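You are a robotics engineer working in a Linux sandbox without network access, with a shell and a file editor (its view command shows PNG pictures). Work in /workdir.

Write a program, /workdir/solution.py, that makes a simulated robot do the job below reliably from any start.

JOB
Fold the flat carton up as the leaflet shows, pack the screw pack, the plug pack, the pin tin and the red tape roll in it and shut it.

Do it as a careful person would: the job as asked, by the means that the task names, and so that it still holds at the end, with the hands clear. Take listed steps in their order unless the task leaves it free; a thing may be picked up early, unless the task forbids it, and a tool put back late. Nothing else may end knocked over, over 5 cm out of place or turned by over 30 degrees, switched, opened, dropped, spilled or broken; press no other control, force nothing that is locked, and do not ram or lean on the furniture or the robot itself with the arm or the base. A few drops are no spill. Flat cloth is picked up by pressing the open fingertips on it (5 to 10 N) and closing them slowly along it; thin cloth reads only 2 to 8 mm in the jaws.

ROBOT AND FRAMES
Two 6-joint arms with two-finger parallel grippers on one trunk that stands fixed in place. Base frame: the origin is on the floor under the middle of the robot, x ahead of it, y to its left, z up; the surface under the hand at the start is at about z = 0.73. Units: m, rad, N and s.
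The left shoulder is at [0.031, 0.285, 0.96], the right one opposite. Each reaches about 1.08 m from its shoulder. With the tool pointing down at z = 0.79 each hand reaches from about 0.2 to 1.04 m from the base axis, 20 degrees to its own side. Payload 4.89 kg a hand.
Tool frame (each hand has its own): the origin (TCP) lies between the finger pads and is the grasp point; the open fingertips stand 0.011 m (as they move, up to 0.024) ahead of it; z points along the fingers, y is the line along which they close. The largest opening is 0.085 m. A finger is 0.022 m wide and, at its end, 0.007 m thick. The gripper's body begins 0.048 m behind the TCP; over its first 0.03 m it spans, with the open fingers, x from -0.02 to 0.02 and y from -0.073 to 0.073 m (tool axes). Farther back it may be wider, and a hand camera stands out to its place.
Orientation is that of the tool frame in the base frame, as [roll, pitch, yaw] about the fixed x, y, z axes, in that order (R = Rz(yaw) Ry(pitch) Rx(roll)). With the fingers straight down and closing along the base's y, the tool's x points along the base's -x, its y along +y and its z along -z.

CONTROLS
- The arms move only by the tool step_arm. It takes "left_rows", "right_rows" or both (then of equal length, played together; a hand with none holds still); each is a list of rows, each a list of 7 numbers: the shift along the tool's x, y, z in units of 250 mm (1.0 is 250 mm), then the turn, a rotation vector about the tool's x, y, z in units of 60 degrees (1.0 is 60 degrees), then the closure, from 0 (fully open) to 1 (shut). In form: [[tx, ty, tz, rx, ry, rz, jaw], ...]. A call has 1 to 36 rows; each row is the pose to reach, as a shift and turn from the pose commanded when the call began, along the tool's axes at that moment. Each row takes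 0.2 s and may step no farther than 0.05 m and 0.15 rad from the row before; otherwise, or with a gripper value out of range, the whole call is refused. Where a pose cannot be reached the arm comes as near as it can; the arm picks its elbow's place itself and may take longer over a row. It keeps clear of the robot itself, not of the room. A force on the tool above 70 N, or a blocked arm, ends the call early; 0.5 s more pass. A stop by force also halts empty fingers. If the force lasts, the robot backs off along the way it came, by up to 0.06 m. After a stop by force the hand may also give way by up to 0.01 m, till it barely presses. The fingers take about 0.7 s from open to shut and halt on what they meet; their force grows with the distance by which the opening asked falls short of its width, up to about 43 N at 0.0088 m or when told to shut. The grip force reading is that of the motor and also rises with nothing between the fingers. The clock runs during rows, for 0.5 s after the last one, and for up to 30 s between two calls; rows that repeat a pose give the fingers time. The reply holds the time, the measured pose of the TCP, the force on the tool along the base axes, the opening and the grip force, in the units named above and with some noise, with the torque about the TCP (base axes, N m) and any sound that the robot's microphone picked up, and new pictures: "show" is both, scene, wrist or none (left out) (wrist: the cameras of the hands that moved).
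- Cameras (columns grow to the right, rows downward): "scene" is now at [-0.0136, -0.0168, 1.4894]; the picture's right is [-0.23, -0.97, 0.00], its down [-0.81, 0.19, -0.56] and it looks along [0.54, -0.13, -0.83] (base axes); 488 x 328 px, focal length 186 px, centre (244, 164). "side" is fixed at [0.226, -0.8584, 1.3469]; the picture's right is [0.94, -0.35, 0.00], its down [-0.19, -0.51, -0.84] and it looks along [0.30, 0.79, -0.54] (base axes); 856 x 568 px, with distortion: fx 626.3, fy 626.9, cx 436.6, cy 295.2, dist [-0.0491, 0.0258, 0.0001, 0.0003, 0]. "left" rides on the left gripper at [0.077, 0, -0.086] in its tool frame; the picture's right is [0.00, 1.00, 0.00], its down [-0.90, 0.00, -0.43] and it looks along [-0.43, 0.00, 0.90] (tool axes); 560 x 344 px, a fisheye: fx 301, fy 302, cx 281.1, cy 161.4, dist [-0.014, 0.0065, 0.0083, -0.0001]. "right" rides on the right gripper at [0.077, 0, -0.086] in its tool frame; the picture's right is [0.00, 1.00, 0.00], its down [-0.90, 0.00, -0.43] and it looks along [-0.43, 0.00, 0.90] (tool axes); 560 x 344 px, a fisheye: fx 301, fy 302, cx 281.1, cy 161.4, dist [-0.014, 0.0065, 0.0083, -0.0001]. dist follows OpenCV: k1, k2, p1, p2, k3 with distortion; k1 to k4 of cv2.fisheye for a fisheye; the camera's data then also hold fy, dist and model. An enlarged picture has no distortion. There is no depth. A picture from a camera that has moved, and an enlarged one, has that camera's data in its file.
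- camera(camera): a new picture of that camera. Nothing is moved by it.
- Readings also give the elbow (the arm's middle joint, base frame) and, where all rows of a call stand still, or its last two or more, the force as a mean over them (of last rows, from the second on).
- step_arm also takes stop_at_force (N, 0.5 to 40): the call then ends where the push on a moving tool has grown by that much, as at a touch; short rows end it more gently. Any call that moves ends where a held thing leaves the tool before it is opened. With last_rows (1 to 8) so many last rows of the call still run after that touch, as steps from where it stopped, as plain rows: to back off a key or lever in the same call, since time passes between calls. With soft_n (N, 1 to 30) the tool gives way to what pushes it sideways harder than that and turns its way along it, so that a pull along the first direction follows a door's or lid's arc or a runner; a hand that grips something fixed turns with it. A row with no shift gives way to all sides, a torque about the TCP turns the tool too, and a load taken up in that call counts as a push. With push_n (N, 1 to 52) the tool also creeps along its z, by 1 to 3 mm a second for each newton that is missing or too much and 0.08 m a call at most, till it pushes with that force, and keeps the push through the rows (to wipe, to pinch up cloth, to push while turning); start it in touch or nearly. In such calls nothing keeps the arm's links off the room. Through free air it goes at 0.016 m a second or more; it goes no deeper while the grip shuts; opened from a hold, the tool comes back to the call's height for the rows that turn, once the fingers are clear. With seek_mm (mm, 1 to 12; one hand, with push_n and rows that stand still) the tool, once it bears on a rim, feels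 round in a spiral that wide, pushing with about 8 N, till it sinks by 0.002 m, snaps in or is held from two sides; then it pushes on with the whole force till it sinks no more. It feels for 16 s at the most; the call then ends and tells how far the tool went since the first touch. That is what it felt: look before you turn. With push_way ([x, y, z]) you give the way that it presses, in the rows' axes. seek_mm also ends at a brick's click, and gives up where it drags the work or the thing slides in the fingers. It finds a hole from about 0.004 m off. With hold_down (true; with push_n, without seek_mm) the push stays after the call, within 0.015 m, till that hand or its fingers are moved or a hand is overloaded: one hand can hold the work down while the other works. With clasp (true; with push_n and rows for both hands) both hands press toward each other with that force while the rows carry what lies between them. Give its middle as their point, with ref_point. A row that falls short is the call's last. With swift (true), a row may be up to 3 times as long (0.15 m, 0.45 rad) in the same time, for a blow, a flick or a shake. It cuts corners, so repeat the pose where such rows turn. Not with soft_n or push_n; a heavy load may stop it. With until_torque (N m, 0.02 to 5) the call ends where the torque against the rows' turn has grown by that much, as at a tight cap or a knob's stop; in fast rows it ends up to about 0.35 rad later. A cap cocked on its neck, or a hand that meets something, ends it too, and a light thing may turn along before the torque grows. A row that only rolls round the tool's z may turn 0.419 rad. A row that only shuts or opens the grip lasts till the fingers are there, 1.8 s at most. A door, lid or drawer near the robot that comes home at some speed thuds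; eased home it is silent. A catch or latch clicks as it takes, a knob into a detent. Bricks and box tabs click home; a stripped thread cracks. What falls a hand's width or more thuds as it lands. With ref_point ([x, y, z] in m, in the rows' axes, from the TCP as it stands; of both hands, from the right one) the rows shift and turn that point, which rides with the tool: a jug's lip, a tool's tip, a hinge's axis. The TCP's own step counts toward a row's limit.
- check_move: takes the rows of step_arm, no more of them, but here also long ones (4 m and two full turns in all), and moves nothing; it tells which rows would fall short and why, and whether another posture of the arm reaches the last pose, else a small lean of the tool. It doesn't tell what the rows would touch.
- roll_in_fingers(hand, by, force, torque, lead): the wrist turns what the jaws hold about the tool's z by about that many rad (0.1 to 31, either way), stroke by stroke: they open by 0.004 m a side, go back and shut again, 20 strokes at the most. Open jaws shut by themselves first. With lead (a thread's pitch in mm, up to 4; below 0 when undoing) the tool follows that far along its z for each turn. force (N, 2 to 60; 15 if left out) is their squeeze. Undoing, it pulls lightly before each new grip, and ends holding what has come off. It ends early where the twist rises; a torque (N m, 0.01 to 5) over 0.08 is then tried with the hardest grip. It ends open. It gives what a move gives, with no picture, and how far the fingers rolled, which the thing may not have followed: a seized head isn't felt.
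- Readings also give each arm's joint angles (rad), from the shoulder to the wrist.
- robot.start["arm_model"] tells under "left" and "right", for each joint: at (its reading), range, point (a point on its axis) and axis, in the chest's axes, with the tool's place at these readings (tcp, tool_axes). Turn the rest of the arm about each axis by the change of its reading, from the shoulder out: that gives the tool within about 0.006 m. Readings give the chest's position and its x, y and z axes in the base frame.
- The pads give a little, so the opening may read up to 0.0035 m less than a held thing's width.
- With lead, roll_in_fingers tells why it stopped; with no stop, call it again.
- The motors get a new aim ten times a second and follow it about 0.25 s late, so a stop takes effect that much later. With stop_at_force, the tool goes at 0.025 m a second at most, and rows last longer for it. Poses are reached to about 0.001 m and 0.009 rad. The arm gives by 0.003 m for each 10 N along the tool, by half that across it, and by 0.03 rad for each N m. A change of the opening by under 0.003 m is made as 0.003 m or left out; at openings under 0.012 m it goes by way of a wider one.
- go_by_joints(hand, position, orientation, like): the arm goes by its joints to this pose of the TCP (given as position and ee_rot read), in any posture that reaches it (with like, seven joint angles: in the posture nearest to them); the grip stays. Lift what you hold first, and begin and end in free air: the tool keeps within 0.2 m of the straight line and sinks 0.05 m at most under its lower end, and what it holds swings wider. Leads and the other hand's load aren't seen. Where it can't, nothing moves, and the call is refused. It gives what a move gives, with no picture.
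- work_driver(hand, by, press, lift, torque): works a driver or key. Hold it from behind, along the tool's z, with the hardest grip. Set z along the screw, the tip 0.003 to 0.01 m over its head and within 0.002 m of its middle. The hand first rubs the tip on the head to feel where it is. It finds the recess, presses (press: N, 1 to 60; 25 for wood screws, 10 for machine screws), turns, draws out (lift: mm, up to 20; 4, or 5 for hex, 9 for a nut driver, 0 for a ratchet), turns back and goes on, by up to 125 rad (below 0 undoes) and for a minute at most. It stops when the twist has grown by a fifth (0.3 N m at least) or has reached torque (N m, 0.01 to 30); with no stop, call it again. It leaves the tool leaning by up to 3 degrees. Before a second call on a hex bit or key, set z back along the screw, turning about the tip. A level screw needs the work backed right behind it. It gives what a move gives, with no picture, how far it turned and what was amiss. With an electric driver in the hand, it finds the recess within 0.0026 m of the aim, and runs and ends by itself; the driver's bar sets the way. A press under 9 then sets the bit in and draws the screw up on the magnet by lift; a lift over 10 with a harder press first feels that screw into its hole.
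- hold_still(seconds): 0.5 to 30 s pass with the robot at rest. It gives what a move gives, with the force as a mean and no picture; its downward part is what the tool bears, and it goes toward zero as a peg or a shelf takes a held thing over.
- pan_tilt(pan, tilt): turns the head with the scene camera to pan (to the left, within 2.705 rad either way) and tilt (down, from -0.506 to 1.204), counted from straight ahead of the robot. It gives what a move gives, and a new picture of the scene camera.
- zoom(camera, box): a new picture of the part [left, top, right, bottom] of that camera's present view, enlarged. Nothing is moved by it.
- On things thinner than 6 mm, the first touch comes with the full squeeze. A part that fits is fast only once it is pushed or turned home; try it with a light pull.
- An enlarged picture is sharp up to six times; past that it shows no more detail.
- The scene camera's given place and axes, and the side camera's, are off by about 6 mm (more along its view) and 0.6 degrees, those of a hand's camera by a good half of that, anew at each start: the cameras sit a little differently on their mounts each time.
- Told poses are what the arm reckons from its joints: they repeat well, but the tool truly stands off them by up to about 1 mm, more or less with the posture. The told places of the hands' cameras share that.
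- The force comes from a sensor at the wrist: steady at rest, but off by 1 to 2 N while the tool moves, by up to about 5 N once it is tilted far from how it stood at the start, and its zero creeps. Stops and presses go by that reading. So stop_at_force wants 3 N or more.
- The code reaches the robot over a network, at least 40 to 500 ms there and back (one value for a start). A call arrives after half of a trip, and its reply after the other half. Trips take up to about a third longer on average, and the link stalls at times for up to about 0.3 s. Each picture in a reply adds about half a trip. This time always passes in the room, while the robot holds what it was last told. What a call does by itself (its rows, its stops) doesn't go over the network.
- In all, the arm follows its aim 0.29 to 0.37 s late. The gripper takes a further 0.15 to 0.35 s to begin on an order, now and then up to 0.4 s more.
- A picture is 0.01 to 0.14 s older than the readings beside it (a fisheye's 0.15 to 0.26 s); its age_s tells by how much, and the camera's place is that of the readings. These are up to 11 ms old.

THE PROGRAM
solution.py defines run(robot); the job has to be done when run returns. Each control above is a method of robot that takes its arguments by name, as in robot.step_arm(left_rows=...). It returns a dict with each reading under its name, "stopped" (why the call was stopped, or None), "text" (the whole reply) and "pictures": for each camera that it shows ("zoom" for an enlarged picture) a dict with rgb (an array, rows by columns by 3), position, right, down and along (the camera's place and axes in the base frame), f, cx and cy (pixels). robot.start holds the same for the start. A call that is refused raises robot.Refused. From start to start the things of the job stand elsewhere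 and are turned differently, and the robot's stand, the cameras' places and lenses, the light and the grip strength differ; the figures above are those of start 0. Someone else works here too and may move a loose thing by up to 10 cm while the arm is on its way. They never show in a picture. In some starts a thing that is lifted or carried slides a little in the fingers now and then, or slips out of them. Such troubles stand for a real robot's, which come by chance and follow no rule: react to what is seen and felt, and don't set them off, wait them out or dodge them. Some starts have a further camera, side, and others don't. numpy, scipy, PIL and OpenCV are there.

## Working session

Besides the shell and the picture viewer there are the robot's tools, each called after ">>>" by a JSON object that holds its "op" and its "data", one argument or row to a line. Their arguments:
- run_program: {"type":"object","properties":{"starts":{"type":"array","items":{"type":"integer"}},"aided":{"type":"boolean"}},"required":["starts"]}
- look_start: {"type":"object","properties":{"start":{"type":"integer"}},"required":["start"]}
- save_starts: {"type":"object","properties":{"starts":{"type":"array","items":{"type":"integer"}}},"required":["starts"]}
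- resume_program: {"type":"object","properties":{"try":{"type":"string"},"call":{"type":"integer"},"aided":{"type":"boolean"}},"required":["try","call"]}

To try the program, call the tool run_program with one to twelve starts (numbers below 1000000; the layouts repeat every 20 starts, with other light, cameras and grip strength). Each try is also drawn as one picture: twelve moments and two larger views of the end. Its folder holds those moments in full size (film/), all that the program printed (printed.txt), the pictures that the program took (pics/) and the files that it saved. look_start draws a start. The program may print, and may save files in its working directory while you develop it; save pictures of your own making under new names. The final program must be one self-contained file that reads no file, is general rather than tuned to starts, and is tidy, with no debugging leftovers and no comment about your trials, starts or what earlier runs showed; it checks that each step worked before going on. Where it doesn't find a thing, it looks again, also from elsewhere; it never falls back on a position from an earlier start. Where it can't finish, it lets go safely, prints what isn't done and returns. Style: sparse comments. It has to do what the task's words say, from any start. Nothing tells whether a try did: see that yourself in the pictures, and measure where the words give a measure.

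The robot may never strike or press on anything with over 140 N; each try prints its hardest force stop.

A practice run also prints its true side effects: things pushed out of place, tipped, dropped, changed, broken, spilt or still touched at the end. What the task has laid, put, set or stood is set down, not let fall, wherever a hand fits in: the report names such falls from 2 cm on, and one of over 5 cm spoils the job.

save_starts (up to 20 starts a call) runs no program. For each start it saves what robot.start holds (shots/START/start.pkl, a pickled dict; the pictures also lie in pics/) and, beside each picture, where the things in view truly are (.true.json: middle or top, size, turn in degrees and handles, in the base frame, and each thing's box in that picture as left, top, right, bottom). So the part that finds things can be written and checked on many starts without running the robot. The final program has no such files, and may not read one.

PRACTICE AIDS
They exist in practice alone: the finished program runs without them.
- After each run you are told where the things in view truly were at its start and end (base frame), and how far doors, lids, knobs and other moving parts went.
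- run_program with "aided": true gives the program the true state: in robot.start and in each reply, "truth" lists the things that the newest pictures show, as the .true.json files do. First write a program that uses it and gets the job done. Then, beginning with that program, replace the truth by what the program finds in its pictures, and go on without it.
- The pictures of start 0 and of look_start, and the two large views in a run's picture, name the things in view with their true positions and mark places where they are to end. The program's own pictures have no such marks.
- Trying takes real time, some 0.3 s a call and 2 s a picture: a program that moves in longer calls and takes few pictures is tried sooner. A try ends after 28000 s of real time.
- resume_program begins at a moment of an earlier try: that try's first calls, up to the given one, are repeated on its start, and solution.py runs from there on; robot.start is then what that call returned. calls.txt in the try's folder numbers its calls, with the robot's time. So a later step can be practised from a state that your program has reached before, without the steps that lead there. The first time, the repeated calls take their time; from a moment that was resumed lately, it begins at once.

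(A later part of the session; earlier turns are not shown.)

>>> {"op": "run_program", "data": {
  "starts": [1,2,4],
  "aided": true
}}

```text
start 1: the program ran to its end; ended at 707 s after 296 calls; force stops 0; side effects: none; picture: runs/042_start1/film.png
truly, at the start (base frame, m): flat carton middle [0.537, 0.037, 0.743], turned -179.0 degrees; screw pack middle [0.795, 0.207, 0.75], turned -44.0 degrees; flat carton inside top [0.537, 0.036, 0.745], turned -179.0 degrees; plug pack middle [0.703, 0.329, 0.748], turned 63.0 degrees; pin tin middle [0.752, -0.28, 0.751], turned 30.0 degrees; red tape roll middle [0.772, -0.354, 0.751], turned 178.0 degrees; flat carton lid middle [0.542, -0.166, 0.743], turned to 0.0 degrees (shut 90.0, open 0.0); flat carton lid flap middle [0.545, -0.26, 0.743], turned to 0.0 degrees (shut 90.0, open 0.0); flat carton right lid wing middle [0.441, -0.171, 0.743], turned to -0.0 degrees (shut 90.0, open 0.0); flat carton left lid wing middle [0.644, -0.166, 0.743], turned to 0.0 degrees (shut 90.0, open 0.0); flat carton back wall middle [0.54, -0.067, 0.743], turned to 0.0 degrees (shut 90.0, open 0.0); flat carton right back ear middle [0.428, -0.069, 0.743], turned to -0.0 degrees (shut 90.0, open 0.0); flat carton board middle [0.63, -0.088, 0.736], turned -90.0 degrees; flat carton left back ear middle [0.651, -0.063, 0.743], turned to 0.0 degrees (shut 90.0, open 0.0); flat carton inner wall middle [0.533, 0.198, 0.743], turned to 0.0 degrees (shut 90.0, open 0.0); flat carton left front ear middle [0.646, 0.145, 0.743], turned to -0.0 degrees (shut 90.0, open 0.0)
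truly, at the end (base frame, m): flat carton middle [0.539, 0.037, 0.743], turned -179.0 degrees; screw pack middle [0.576, 0.069, 0.755], turned -88.0 degrees; flat carton inside top [0.539, 0.036, 0.745], turned -179.0 degrees; plug pack middle [0.505, 0.005, 0.755], turned 92.0 degrees; pin tin middle [0.573, 0.006, 0.754], turned 136.0 degrees; red tape roll middle [0.511, 0.064, 0.754], turned -90.0 degrees; flat carton wall top middle [0.537, 0.113, 0.793], turned to 91.2 degrees (shut 90.0, open 0.0); flat carton back wall middle [0.541, -0.043, 0.769], turned to 87.6 degrees (shut 90.0, open 0.0); flat carton front wall middle [0.537, 0.117, 0.769], turned to 89.4 degrees (shut 90.0, open 0.0); flat carton right front ear middle [0.481, 0.112, 0.768], turned to 89.6 degrees (shut 90.0, open 0.0); flat carton right back ear middle [0.483, -0.04, 0.768], turned to 89.5 degrees (shut 90.0, open 0.0); flat carton inner wall middle [0.537, 0.109, 0.769], turned to 88.0 degrees (shut 90.0, open 0.0); flat carton lid flap middle [0.538, 0.105, 0.767], turned to 84.9 degrees (shut 90.0, open 0.0); flat carton left front ear middle [0.594, 0.115, 0.768], turned to 89.6 degrees (shut 90.0, open 0.0); flat carton left back ear middle [0.599, -0.037, 0.768], turned to 89.6 degrees (shut 90.0, open 0.0); flat carton lid middle [0.54, 0.03, 0.79], turned to 94.8 degrees (shut 90.0, open 0.0)
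truly, parts that move: flat carton lid turns from 90 (shut) to 0 (open) degrees: 0 at the start, -1 to 94.8 on the way, 94.8 at the end; flat carton lid flap turns from 90 (shut) to 0 (open) degrees: 0 at the start, -3 to 115.2 on the way, 84.9 at the end; flat carton right lid wing turns from 90 (shut) to 0 (open) degrees: -0 at the start, -45.5 to 165.3 on the way, 97 at the end; flat carton left lid wing turns from 90 (shut) to 0 (open) degrees: 0 at the start, 0 to 149.9 on the way, 88.1 at the end; flat carton back wall turns from 90 (shut) to 0 (open) degrees: 0 at the start, -1.2 to 90.6 on the way, 87.6 at the end; flat carton right back ear turns from 90 (shut) to 0 (open) degrees: -0 at the start, -69.3 to 159.1 on the way, 89.5 at the end; flat carton left back ear turns from 90 (shut) to 0 (open) degrees: 0 at the start, -69.2 to 163 on the way, 89.6 at the end; flat carton inner wall turns from 90 (shut) to 0 (open) degrees: 0 at the start, 0 to 109 on the way, 88 at the end

start 2: the program ran to its end; ended at 680 s after 265 calls; force stops 0; side effects: none; picture: runs/042_start2/film.png
truly, at the start (base frame, m): flat carton middle [0.423, -0.034, 0.743], turned -14.0 degrees; screw pack middle [0.49, 0.412, 0.752], turned 10.0 degrees; flat carton inside top [0.424, -0.033, 0.745], turned -14.0 degrees; plug pack middle [0.37, 0.332, 0.752], turned 11.0 degrees; pin tin middle [0.424, -0.284, 0.751], turned -162.0 degrees; red tape roll middle [0.579, -0.179, 0.751], turned 10.0 degrees; flat carton right front ear middle [0.505, -0.164, 0.743], turned to -0.0 degrees (shut 90.0, open 0.0); flat carton leaflet middle [0.783, 0.046, 0.863], turned -90.0 degrees; flat carton right side middle [0.531, -0.062, 0.743], turned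 to 0.0 degrees (shut 90.0, open 0.0); flat carton lid flap middle [0.498, 0.254, 0.743], turned to 0.0 degrees (shut 90.0, open 0.0); flat carton right lid wing middle [0.573, 0.14, 0.743], turned to 0.0 degrees (shut 90.0, open 0.0); flat carton right back ear middle [0.557, 0.038, 0.743], turned to 0.0 degrees (shut 90.0, open 0.0); flat carton lid middle [0.474, 0.163, 0.743], turned to 0.0 degrees (shut 90.0, open 0.0); flat carton wall top middle [0.39, -0.163, 0.743], turned to -0.0 degrees (shut 90.0, open 0.0); flat carton front wall middle [0.397, -0.135, 0.743], turned to -0.0 degrees (shut 90.0, open 0.0); flat carton inner wall middle [0.383, -0.19, 0.743], turned to 0.0 degrees (shut 90.0, open 0.0)
truly, at the end (base frame, m): flat carton middle [0.434, -0.04, 0.743], turned -14.0 degrees; screw pack middle [0.393, -0.059, 0.755], turned -104.0 degrees; flat carton inside top [0.435, -0.038, 0.745], turned -14.0 degrees; plug pack middle [0.479, -0.016, 0.755], turned -104.0 degrees; pin tin middle [0.412, -0.002, 0.754], turned -70.0 degrees; red tape roll middle [0.458, -0.074, 0.754], turned 115.0 degrees; flat carton wall top middle [0.416, -0.114, 0.793], turned to 90.6 degrees (shut 90.0, open 0.0); flat carton back wall middle [0.453, 0.038, 0.769], turned to 87.6 degrees (shut 90.0, open 0.0); flat carton front wall middle [0.415, -0.117, 0.769], turned to 89.4 degrees (shut 90.0, open 0.0); flat carton left front ear middle [0.361, -0.1, 0.768], turned to 89.6 degrees (shut 90.0, open 0.0); flat carton left back ear middle [0.396, 0.048, 0.768], turned to 89.5 degrees (shut 90.0, open 0.0); flat carton inner wall middle [0.417, -0.11, 0.769], turned to 88.6 degrees (shut 90.0, open 0.0); flat carton lid flap middle [0.418, -0.106, 0.767], turned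 to 85.0 degrees (shut 90.0, open 0.0); flat carton right front ear middle [0.471, -0.127, 0.768], turned to 89.6 degrees (shut 90.0, open 0.0); flat carton right back ear middle [0.508, 0.02, 0.768], turned to 90.1 degrees (shut 90.0, open 0.0); flat carton lid middle [0.436, -0.033, 0.79], turned to 94.7 degrees (shut 90.0, open 0.0)
truly, parts that move: flat carton right front ear turns from 90 (shut) to 0 (open) degrees: -0 at the start, -71.3 to 158.9 on the way, 89.6 at the end; flat carton right side turns from 90 (shut) to 0 (open) degrees: 0 at the start, 0 to 158.6 on the way, 91.3 at the end; flat carton lid flap turns from 90 (shut) to 0 (open) degrees: 0 at the start, -1.6 to 116.2 on the way, 85 at the end; flat carton right lid wing turns from 90 (shut) to 0 (open) degrees: 0 at the start, 0 to 152.4 on the way, 89.7 at the end; flat carton right back ear turns from 90 (shut) to 0 (open) degrees: 0 at the start, -71.2 to 162.4 on the way, 90.1 at the end; flat carton lid turns from 90 (shut) to 0 (open) degrees: 0 at the start, -1.1 to 94.7 on the way, 94.7 at the end; flat carton wall top turns from 90 (shut) to 0 (open) degrees: -0 at the start, -0 to 98.4 on the way, 90.6 at the end; flat carton front wall turns from 90 (shut) to 0 (open) degrees: -0 at the start, -0.1 to 90.8 on the way, 89.4 at the end

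start 4: the program ran to its end; ended at 485 s after 172 calls; force stops 0; side effects: flat box on the floor; picture: runs/042_start4/film.png
truly, at the start (base frame, m): flat carton middle [0.442, -0.046, 0.743], turned 168.0 degrees; screw pack middle [0.469, 0.226, 0.752], turned -35.0 degrees; flat carton inside top [0.442, -0.048, 0.745], turned 168.0 degrees; plug pack middle [0.575, 0.258, 0.752], turned 73.0 degrees; pin tin middle [0.619, -0.38, 0.751], turned -149.0 degrees; red tape roll middle [0.491, -0.405, 0.751], turned 44.0 degrees; flat carton left lid wing middle [0.497, -0.27, 0.743], turned to 0.0 degrees (shut 90.0, open 0.0); flat carton left back ear middle [0.529, -0.171, 0.743], turned to 0.0 degrees (shut 90.0, open 0.0); flat carton lid middle [0.399, -0.245, 0.743], turned to 0.0 degrees (shut 90.0, open 0.0); flat carton left front ear middle [0.573, 0.033, 0.743], turned to -0.0 degrees (shut 90.0, open 0.0); flat carton inner wall middle [0.476, 0.111, 0.743], turned to 0.0 degrees (shut 90.0, open 0.0); flat carton back wall middle [0.42, -0.148, 0.743], turned to -0.0 degrees (shut 90.0, open 0.0); flat carton lid flap middle [0.379, -0.337, 0.743], turned to 0.0 degrees (shut 90.0, open 0.0); flat carton board middle [0.498, -0.096, 0.736], turned -93.0 degrees; flat carton left side middle [0.551, -0.07, 0.743], turned to -0.0 degrees (shut 90.0, open 0.0); flat carton wall top middle [0.47, 0.083, 0.743], turned to -0.0 degrees (shut 90.0, open 0.0)
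truly, at the end (base frame, m): flat carton middle [0.454, -0.131, 0.034], turned 152.0 degrees; screw pack middle [0.469, 0.226, 0.752], turned -35.0 degrees; flat carton inside top [0.453, -0.133, 0.035], turned 152.0 degrees; plug pack middle [0.576, 0.258, 0.752], turned 73.0 degrees; pin tin middle [0.619, -0.38, 0.751], turned -149.0 degrees; red tape roll middle [0.491, -0.405, 0.751], turned 44.0 degrees; flat carton board middle [0.498, -0.096, 0.736], turned -93.0 degrees
truly, parts that move: flat carton left lid wing turns from 90 (shut) to 0 (open) degrees: 0 at the start, 0 to 109 on the way, 63.1 at the end; flat carton left back ear turns from 90 (shut) to 0 (open) degrees: 0 at the start, -69.5 to 160.1 on the way, 93.2 at the end; flat carton lid turns from 90 (shut) to 0 (open) degrees: 0 at the start, -1 to 43.5 on the way, 16.6 at the end; flat carton left front ear turns from 90 (shut) to 0 (open) degrees: -0 at the start, -69.5 to 157.3 on the way, 89.6 at the end; flat carton inner wall turns from 90 (shut) to 0 (open) degrees: 0 at the start, 0 to 109.7 on the way, 91 at the end; flat carton back wall turns from 90 (shut) to 0 (open) degrees: -0 at the start, -0 to 30.4 on the way, 29.2 at the end; flat carton lid flap turns from 90 (shut) to 0 (open) degrees: 0 at the start, -4.4 to 113.4 on the way, 53.9 at the end; flat carton left side turns from 90 (shut) to 0 (open) degrees: -0 at the start, -0 to 158.1 on the way, 90.5 at the end
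FAIL Trouble('the carton is not seen as it should be')
```

```bash
cd /workdir; cp solution.py src/sol_042.py; sed -n '/raise_back/,$p' runs/042_start4/log.txt | head -48 | cut -c1-230; echo ======; sed -n '/raise_back/,$p' runs/042_start1/log.txt | head -26 | cut -c1-230
```

```text
#132 t=353 raise_back:727 | B tip=[-1.3, 333.3, 216.4] F=[1, 1, 0] gap=69.2
#133 t=356 raise_back:728 | F tip=[-0.1, -85.1, 19.4] F=[0, 0, 0] gap=9.6
#134 t=358 raise_back:729 | B tip=[-0.9, 265.7, 144.2] F=[1, 1, -1] gap=69.2
#135 t=361 raise_back:731 | F tip=[-0.4, -75.6, 20.3] F=[0, 1, 0] gap=9.6 | B tip=[-1.0, 231.4, 152.1] F=[1, 0, 1] gap=30.3
#136 t=363 raise_back:733 | B tip=[-0.5, 207.1, 127.5] F=[1, 0, -1] gap=24.1
#137 t=366 raise_back:734 | B tip=[-0.5, 207.4, 127.3] F=[1, -2, 0] gap=3.7 oF=[0, 5, 0]
#138 t=369 raise_back:737 | B tip=[-0.5, 79.9, 181.2] F=[2, -2, -3] gap=3.7
#140 t=376 raise_back:739 | B tip=[-1.4, 210.0, 125.5] F=[0, -2, -3] gap=3.3 ERR=2mm,0d
#141 t=378 grip:497<let_go_front:707 | F tip=[-0.4, -75.5, 21.0] F=[0, 0, 1] gap=30.3
#142 t=380 let_go_front:708 | F tip=[0.0, -75.8, 100.3] F=[1, 1, 2] gap=30.3
#143 t=383 look:508<look_over:520 | F tip=[29.3, 0.7, 159.8] F=[1, 1, 0] gap=84.7
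   SURVEY moved=(0.3,-4.1,0.1) share=0.95 s-=90 fe-=90 be-=86 s+=90 fe+=90 be+=85 fr=90 to=92 in=88 ba=36 li=7 
           true-est=(-0.7,0.5,-0.3) fr=89 to=91 in=88 li=11 s+=91 fe+=90 be+=94 s-=90 fe-=90 be-=94
#144 t=389 fold_wing:755 | F tip=[-105.0, 245.4, 72.0] F=[10, 0, -15] gap=0.0 ERR=8mm,1d oF=[-7, 2, 13]
#146 t=399 fold_wing:756 | F tip=[-56.0, 166.1, 99.4] F=[8, 2, -10] gap=0.0 ERR=6mm,1d oF=[-6, -2, 6]
#148 t=411 fold_wing:758 | F tip=[-103.7, 170.1, 207.3] F=[0, 1, 1] gap=0.0
#149 t=415 fold_wing:755 | F tip=[103.8, 246.0, 70.2] F=[-6, 2, -14] gap=0.0 ERR=6mm,0d oF=[6, -1, 11] CLEAR=17
#151 t=425 fold_wing:756 | F tip=[52.6, 167.9, 93.9] F=[-1, 0, 0] gap=0.0
#153 t=437 fold_wing:758 | F tip=[104.9, 170.1, 207.0] F=[0, 0, 1] gap=0.0
#154 t=442 look:508<look_over:520 | F tip=[29.3, -0.0, 158.7] F=[1, 1, 0] gap=85.0
   SURVEY moved=(87.4,-26.1,12.3) share=0.41 s-=90 fe-=90 be-=86 s+=90 fe+=90 be+=85 fr=90 to=92 in=88 ba=32 li=5 w-=90 w+=84 
           true-est=(17.8,13.5,8.3) tilt23 fr=89 to=91 in=88 ba=29 li=25 s+=91 fe+=90 be+=93 w+=-11 s-=90 fe-=90 be-=93 w-=63
#155 t=445 hold_front:701 | F tip=[0.0, -76.0, 23.1] F=[1, 0, 0] gap=35.5
#156 t=448 hold_front:702 | F tip=[-0.9, -74.3, 21.3] F=[2, -5, -2] gap=11.8 ERR=2mm,1d oF=[-1, 7, 0]
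#157 t=450 grip:497<fold_flap:768 | B tip=[-42.1, 232.3, 124.5] F=[1, 1, -1] gap=14.1
#158 t=452 fold_flap:769 | B tip=[-0.6, 244.5, 121.2] F=[2, 1, -1] gap=14.1
      snap #159 true-est=(35.7,0.3,0.3) tilt19 fr=90 to=91 in=90 ba=29 li=12 s+=91 fe+=90 be+=93 w+=-11 s-=90 fe-=90 be-=93 w-=63
#160 t=455 fold_flap:770 | B tip=[-0.8, 244.6, 121.1] F=[2, 2, -2] gap=8.1
      snap #161 true-est=(34.7,0.4,0.3) tilt18 fr=90 to=91 in=90 ba=29 li=13 fl=2 s+=91 fe+=90 be+=93 w+=-11 s-=90 fe-=90 be-=93 w-=63
#162 t=461 fold_flap:771 | B tip=[0.1, 267.4, 55.1] F=[-5, -6, -4] gap=5.2 ERR=2mm,2d oF=[4, 5, 0]
      snap #163 true-est=(28.7,0.4,4.3) tilt8 fr=90 to=90 in=91 ba=29 li=18 fl=113 s+=91 fe+=90 be+=93 w+=-11 s-=90 fe-=90 be-=93 w-=63
#164 t=465 fold_flap:772 | B tip=[0.4, 251.5, 107.0] F=[-3, -1, -1] gap=4.1 oF=[4, 3, 0]
      snap #165 true-est=(29.7,0.4,3.3) tilt7 fr=90 to=89 in=91 ba=29 li=23 fl=54 s+=91 fe+=90 be+=93 w+=-11 s-=90 fe-=90 be-=93 w-=63
#166 t=468 fold_flap:773 | B tip=[-0.8, 254.9, 170.4] F=[1, 1, 0] gap=60.7
      snap #167 true-est=(34.7,-0.6,0.3) tilt7 fr=90 to=89 in=91 ba=29 li=17 fl=54 s+=91 fe+=90 be+=93 w+=-11 s-=90 fe-=90 be-=93 w-=63
#168 t=471 grip:497<let_go_front:707 | F tip=[-0.1, -76.1, 21.2] F=[0, 1, 1] gap=30.3
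#169 t=473 let_go_front:708 | F tip=[0.2, -76.3, 100.8] F=[1, 0, 0] gap=30.3 heard: thud
#170 t=476 look:508<look_over:520 | F tip=[28.6, -99.7, 159.7] F=[0, 0, -1] gap=85.0 | B tip=[28.2, 280.5, 159.1] F=[0, 0, 0] gap=85.0 heard: thud
#171 t=480 look:508<look_over:520 | F tip=[28.9, -150.0, 158.9] F=[0, 1, -1] gap=85.0 | B tip=[29.7, 329.3, 158.0] F=[1, 1, -1] gap=85.0
#172 t=484 look:508<look_over:520 | F tip=[29.3, -199.9, 159.7] F=[1, 0, 0] gap=85.0 | B tip=[29.0, 380.0, 174.9] F=[0, 0, -2] gap=85.0 ERR=16mm,0d time: 484.4
left_position: [0.2423, 0.2645, 0.9135]
left_ee_rot: [-3.14, -0.063, 3.115]
left_force: [0.7, 0.4, 0.2]
left_ft_torque: [-0.06, 0.08, 0.04]
left_finger_gap: 0.0851
left_grasp_force: 0.1
left_joint angles: [0.105, -0.639, 0.0, 2.574, 1.873, 1.564, 0.079]
left_elbow: [-0.193, 0.4399, 1.3011]
======
#133 t=291 raise_back:727 | B tip=[-0.1, 332.7, 216.1] F=[-2, 2, -2] gap=70.0
#134 t=293 raise_back:728 | F tip=[0.5, -85.8, 19.8] F=[0, 0, 1] gap=9.5 oF=[-2, 3, -2]
#135 t=295 raise_back:729 | B tip=[-0.1, 265.3, 143.5] F=[-4, 2, -2] gap=70.0
#136 t=298 raise_back:731 | F tip=[0.2, -76.2, 20.5] F=[0, 1, 0] gap=9.5 | B tip=[-0.3, 230.8, 151.9] F=[-2, 2, -2] gap=29.9
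#137 t=300 raise_back:733 | B tip=[0.2, 206.1, 127.1] F=[-2, 1, -1] gap=24.5
#138 t=302 raise_back:734 | B tip=[0.2, 207.2, 127.0] F=[-4, -1, -2] gap=3.6
#139 t=304 raise_back:737 | B tip=[0.0, 79.2, 180.4] F=[-1, -2, 0] gap=3.2
#141 t=311 raise_back:739 | B tip=[-0.3, 208.5, 125.1] F=[-3, 1, -3] gap=2.7
#142 t=312 grip:497<let_go_front:707 | F tip=[0.2, -76.1, 21.2] F=[0, 0, 0] gap=30.4
#143 t=314 let_go_front:708 | F tip=[-0.0, -76.1, 101.2] F=[0, 0, 1] gap=30.4
#144 t=317 look:508<look_over:520 | F tip=[29.6, -1.2, 159.9] F=[-1, 0, 0] gap=84.8
   SURVEY moved=(0.4,-0.3,0.2) share=0.93 s-=90 fe-=90 be-=85 s+=90 fe+=90 be+=85 fr=90 to=92 in=88 ba=37 li=8 
           true-est=(1.1,-0.5,0.0) fr=90 to=93 in=87 li=7 s+=91 fe+=90 be+=93 s-=91 fe-=90 be-=96
#145 t=322 fold_wing:755 | F tip=[-104.4, 243.1, 79.2] F=[9, -3, -16] gap=0.0 ERR=9mm,1d oF=[-10, 4, 11]
#147 t=331 fold_wing:756 | F tip=[-53.1, 164.8, 98.9] F=[3, 2, -4] gap=0.0 ERR=3mm,0d oF=[-5, 1, 0]
#149 t=342 fold_wing:758 | F tip=[-103.5, 168.6, 209.0] F=[0, 0, 0] gap=0.0 oF=[-3, 2, -4]
#150 t=345 fold_wing:755 | F tip=[106.2, 242.1, 72.5] F=[-5, 0, -7] gap=0.0 ERR=3mm,1d CLEAR=17
#152 t=354 fold_wing:756 | F tip=[54.7, 165.0, 96.8] F=[-3, 1, -2] gap=0.0 ERR=2mm,1d
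#154 t=365 fold_wing:758 | F tip=[104.8, 166.7, 210.8] F=[0, -1, 1] gap=0.0
#155 t=370 look:508<look_over:520 | F tip=[28.2, -1.4, 159.5] F=[0, 0, 0] gap=85.0
   SURVEY moved=(-0.6,-4.4,-0.1) share=0.94 s-=90 fe-=90 be-=86 s+=90 fe+=90 be+=85 fr=90 to=92 in=88 ba=38 li=8 w-=95 w+=95 
           true-est=(0.6,-0.1,0.2) fr=89 to=93 in=87 ba=36 li=9 s+=91 fe+=90 be+=92 w+=98 s-=91 fe-=90 be-=94 w-=88
#156 t=372 hold_front:701 | F tip=[-0.2, -74.9, 21.4] F=[0, 0, 0] gap=34.8 oF=[-3, 1, -4]
#157 t=374 hold_front:702 | F tip=[0.1, -75.7, 19.7] F=[0, 3, 0] gap=9.5 oF=[-1, 1, -4]
#158 t=376 grip:497<fold_flap:768 | B tip=[0.1, 213.1, 124.6] F=[-3, 2, -2] gap=13.9
#159 t=377 fold_flap:769 | B tip=[-0.0, 224.3, 144.3] F=[-2, 1, -1] gap=13.9
```

View /workdir/runs/042_start4/film.png

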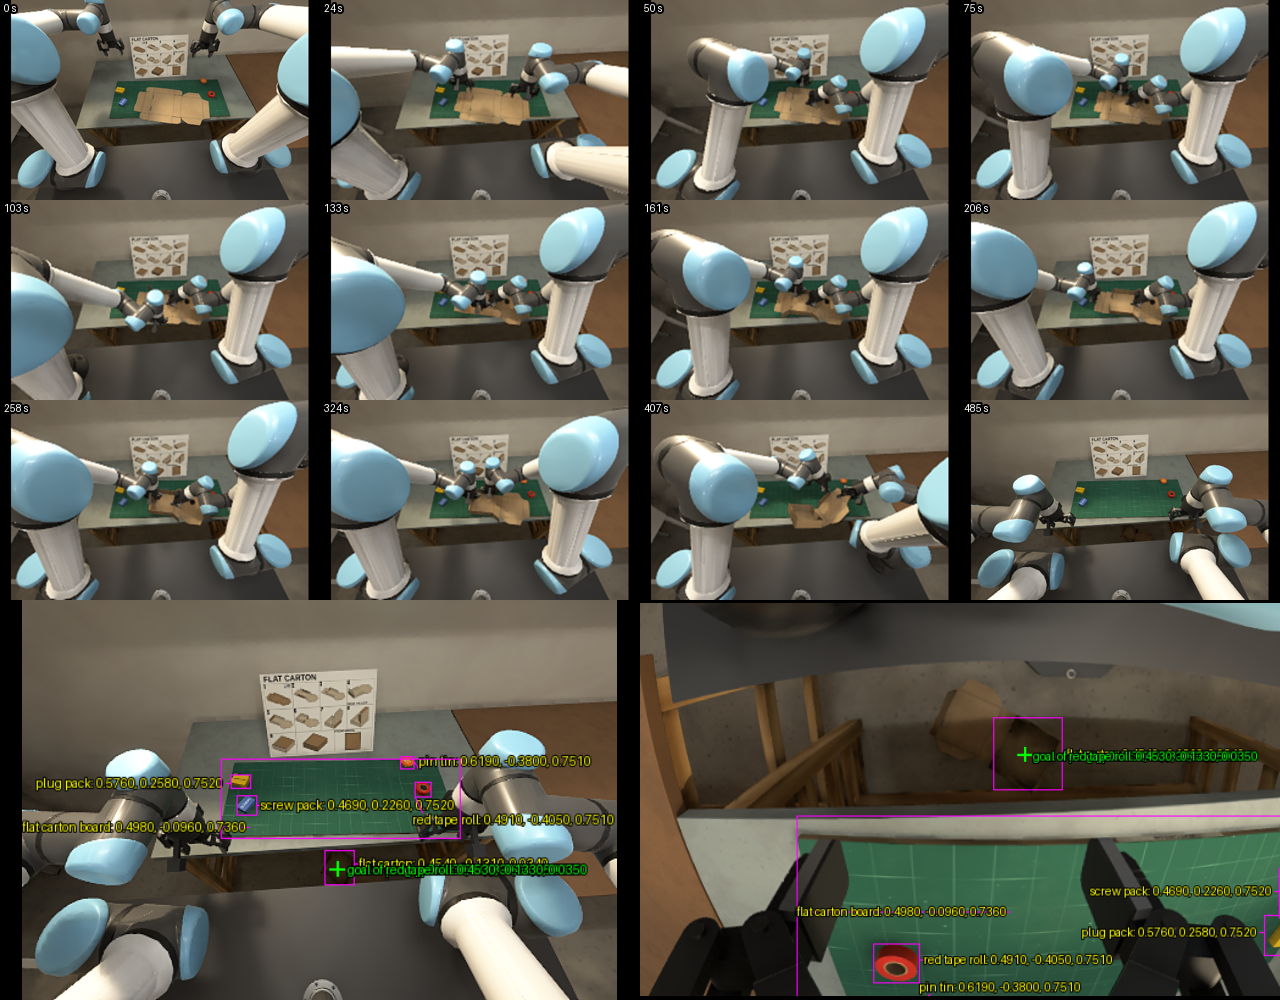

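```bash
cd /workdir && wc -l src/*.py exp.py && cat src/base.py
```

```text
    10 src/aid.py
   153 src/base.py
    91 src/carton.py
   112 src/dbg.py
   329 src/fold.py
   329 src/fold_v1_works.py
    60 src/items.py
   384 src/job.py
   116 src/pack.py
   129 src/see.py
  1079 src/sol_042.py
    34 exp.py
  2826 total
"""Folds a flat mailer carton, packs four things in it and shuts it."""
import re

import cv2
import numpy as np
from scipy.spatial.transform import Rotation as Rot

HANDS = ('left', 'right')
X, Y, Z = np.eye(3)
MM = 0.001
TABLE = 0.73
OPEN = 0.085
FINGER_W, FINGER_T = 11 * MM, 6.5 * MM  # half width, thickness
HALF = 1.5 * MM  # half the card's thickness
rad = np.radians


class Trouble(Exception):
    pass


def vec(*a):
    return np.array(a, float)


def unit(v):
    return v / np.linalg.norm(v)


def turn(axis, angle):
    return Rot.from_rotvec(unit(axis) * angle).as_matrix()


def rotvec(R):
    return Rot.from_matrix(R).as_rotvec()


def swing(d, n, deg):
    """The direction d, turned towards n."""
    return d * np.cos(rad(deg)) + n * np.sin(rad(deg))


def frame(z, x):
    """Tool axes with the fingers along z and the camera towards x."""
    z = unit(z)
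    x = unit(x - (x @ z) * z)
    return np.column_stack([x, np.cross(z, x), z])


def blend(a, b, n):
    return [np.add(a, k * np.subtract(b, a)) for k in np.arange(1, n + 1) / n]


def tip_reach(gap):
    """How far the fingertips stand ahead of the TCP at this opening."""
    s = (gap / 2 - 0.005) / 0.057
    return 0.0105 + 0.057 * (np.sqrt(1 - s * s) - 0.753)


def hand_boxes(gap):
    """The hand as boxes in the tool's frame, each a middle and half its size: fingers, links, body, camera."""
    w, boxes = gap / 2 / MM, []
    for s in (1, -1):
        boxes += [((0, s * (w + 4.5), (tip_reach(gap) / MM - 27) / 2), (11, 4.5, (tip_reach(gap) / MM + 27) / 2)),
                  ((0, s * (w + 7), -37), (13, 14, 11))]
    boxes += [((0, 0, -63), (20, 45 + 0.66 * w, 15)), ((0, 0, -170), (42, 42, 92)), ((55, 0, -95), (45, 25, 25))]
    return np.array(boxes) * MM


class Pose:
    def __init__(self, p, R, gap):
        self.p, self.R, self.gap = np.array(p, float), np.array(R, float), float(gap)

    def moved(self, d=(0, 0, 0), gap=None):
        return Pose(self.p + d, self.R, self.gap if gap is None else gap)

    def turned(self, point, Q):
        return Pose(point + Q @ (self.p - point), Q @ self.R, self.gap)

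    def towards(self, o, t):
        R = self.R @ Rot.from_rotvec(t * rotvec(self.R.T @ o.R)).as_matrix()
        return Pose(self.p + t * (o.p - self.p), R, self.gap + t * (o.gap - self.gap))

    def tip(self):
        return self.p + self.R[:, 2] * tip_reach(self.gap)


class Arms:
    """Moves the hands through poses given in the base frame."""

    def __init__(self, robot):
        self.robot, self.last, self.heard = robot, robot.start, ''
        self.aim = {h: self.pose(h) for h in HANDS}
        self.camera = {}
        for h, q in self.aim.items():
            pic = robot.start['pictures'][h]
            axes = np.column_stack([pic['right'], pic['down'], pic['along']])
            self.camera[h] = q.R.T @ (pic['position'] - q.p), q.R.T @ axes

    def pose(self, h):
        R = Rot.from_euler('xyz', self.last[h + '_ee_rot']).as_matrix()
        return Pose(self.last[h + '_position'], R, self.gap(h))

    def gap(self, h):
        return min(self.last[h + '_finger_gap'], OPEN)

    def sync(self, h):
        self.aim[h] = self.pose(h).moved(gap=self.aim[h].gap)

    def rows(self, h, poses):
        a = self.aim[h]
        return [[*map(float, a.R.T @ (q.p - a.p) / 0.25), *map(float, rotvec(a.R.T @ q.R) / rad(60)),
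                 float(np.clip(1 - q.gap / OPEN, 0, 1))] for q in poses]

    def path(self, h, goals, step=0.03, angle=0.13):
        out, a = [], self.aim[h]
        for b in goals if isinstance(goals, list) else [goals]:
            n = max(np.linalg.norm(b.p - a.p) / step, np.linalg.norm(rotvec(a.R.T @ b.R)) / angle, 1)
            n = int(np.ceil(n - 1e-6))
            out += [a.towards(b, (i + 1) / n) for i in range(n)]
            a = b
        return out

    def play(self, paths, carrying=False, show='none', **options):
        """Returns why the move was stopped, or None. Card that slides off the fingers is no reason to stop."""
        n = max(len(p) for p in paths.values())
        paths = {h: p + [p[-1]] * (n - len(p)) for h, p in paths.items()}
        for i in range(0, n, 36):
            rows = {h + '_rows': self.rows(h, p[i:i + 36]) for h, p in paths.items()}
            self.last = self.robot.step_arm(**rows, show=show if i + 36 >= n else 'none', **options)
            self.heard += self.last['text']
            why = self.last['stopped']
            for h, p in paths.items():
                self.aim[h] = p[i:i + 36][-1]
                if why:
                    self.sync(h)
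            if why:
                row = re.search(r'row (\d+)', why)
                if carrying or 'left the tool' not in why or not row:
                    return why
                i += int(row.group(1)) - 1
                return self.play({h: self.path(h, p[i:]) for h, p in paths.items()}, show=show, **options)
        return None

    def wait(self, seconds):
        self.last = self.robot.hold_still(seconds=seconds)

    def looking(self, h, eye, along, top):
        """The pose that puts the hand's camera at eye, looking along, with the picture's top towards top."""
        offset, axes = self.camera[h]
        down = -unit(top - (top @ along) * along)
        R = np.column_stack([np.cross(down, along), down, along]) @ axes.T
        return Pose(eye - R @ offset, R, OPEN)
```

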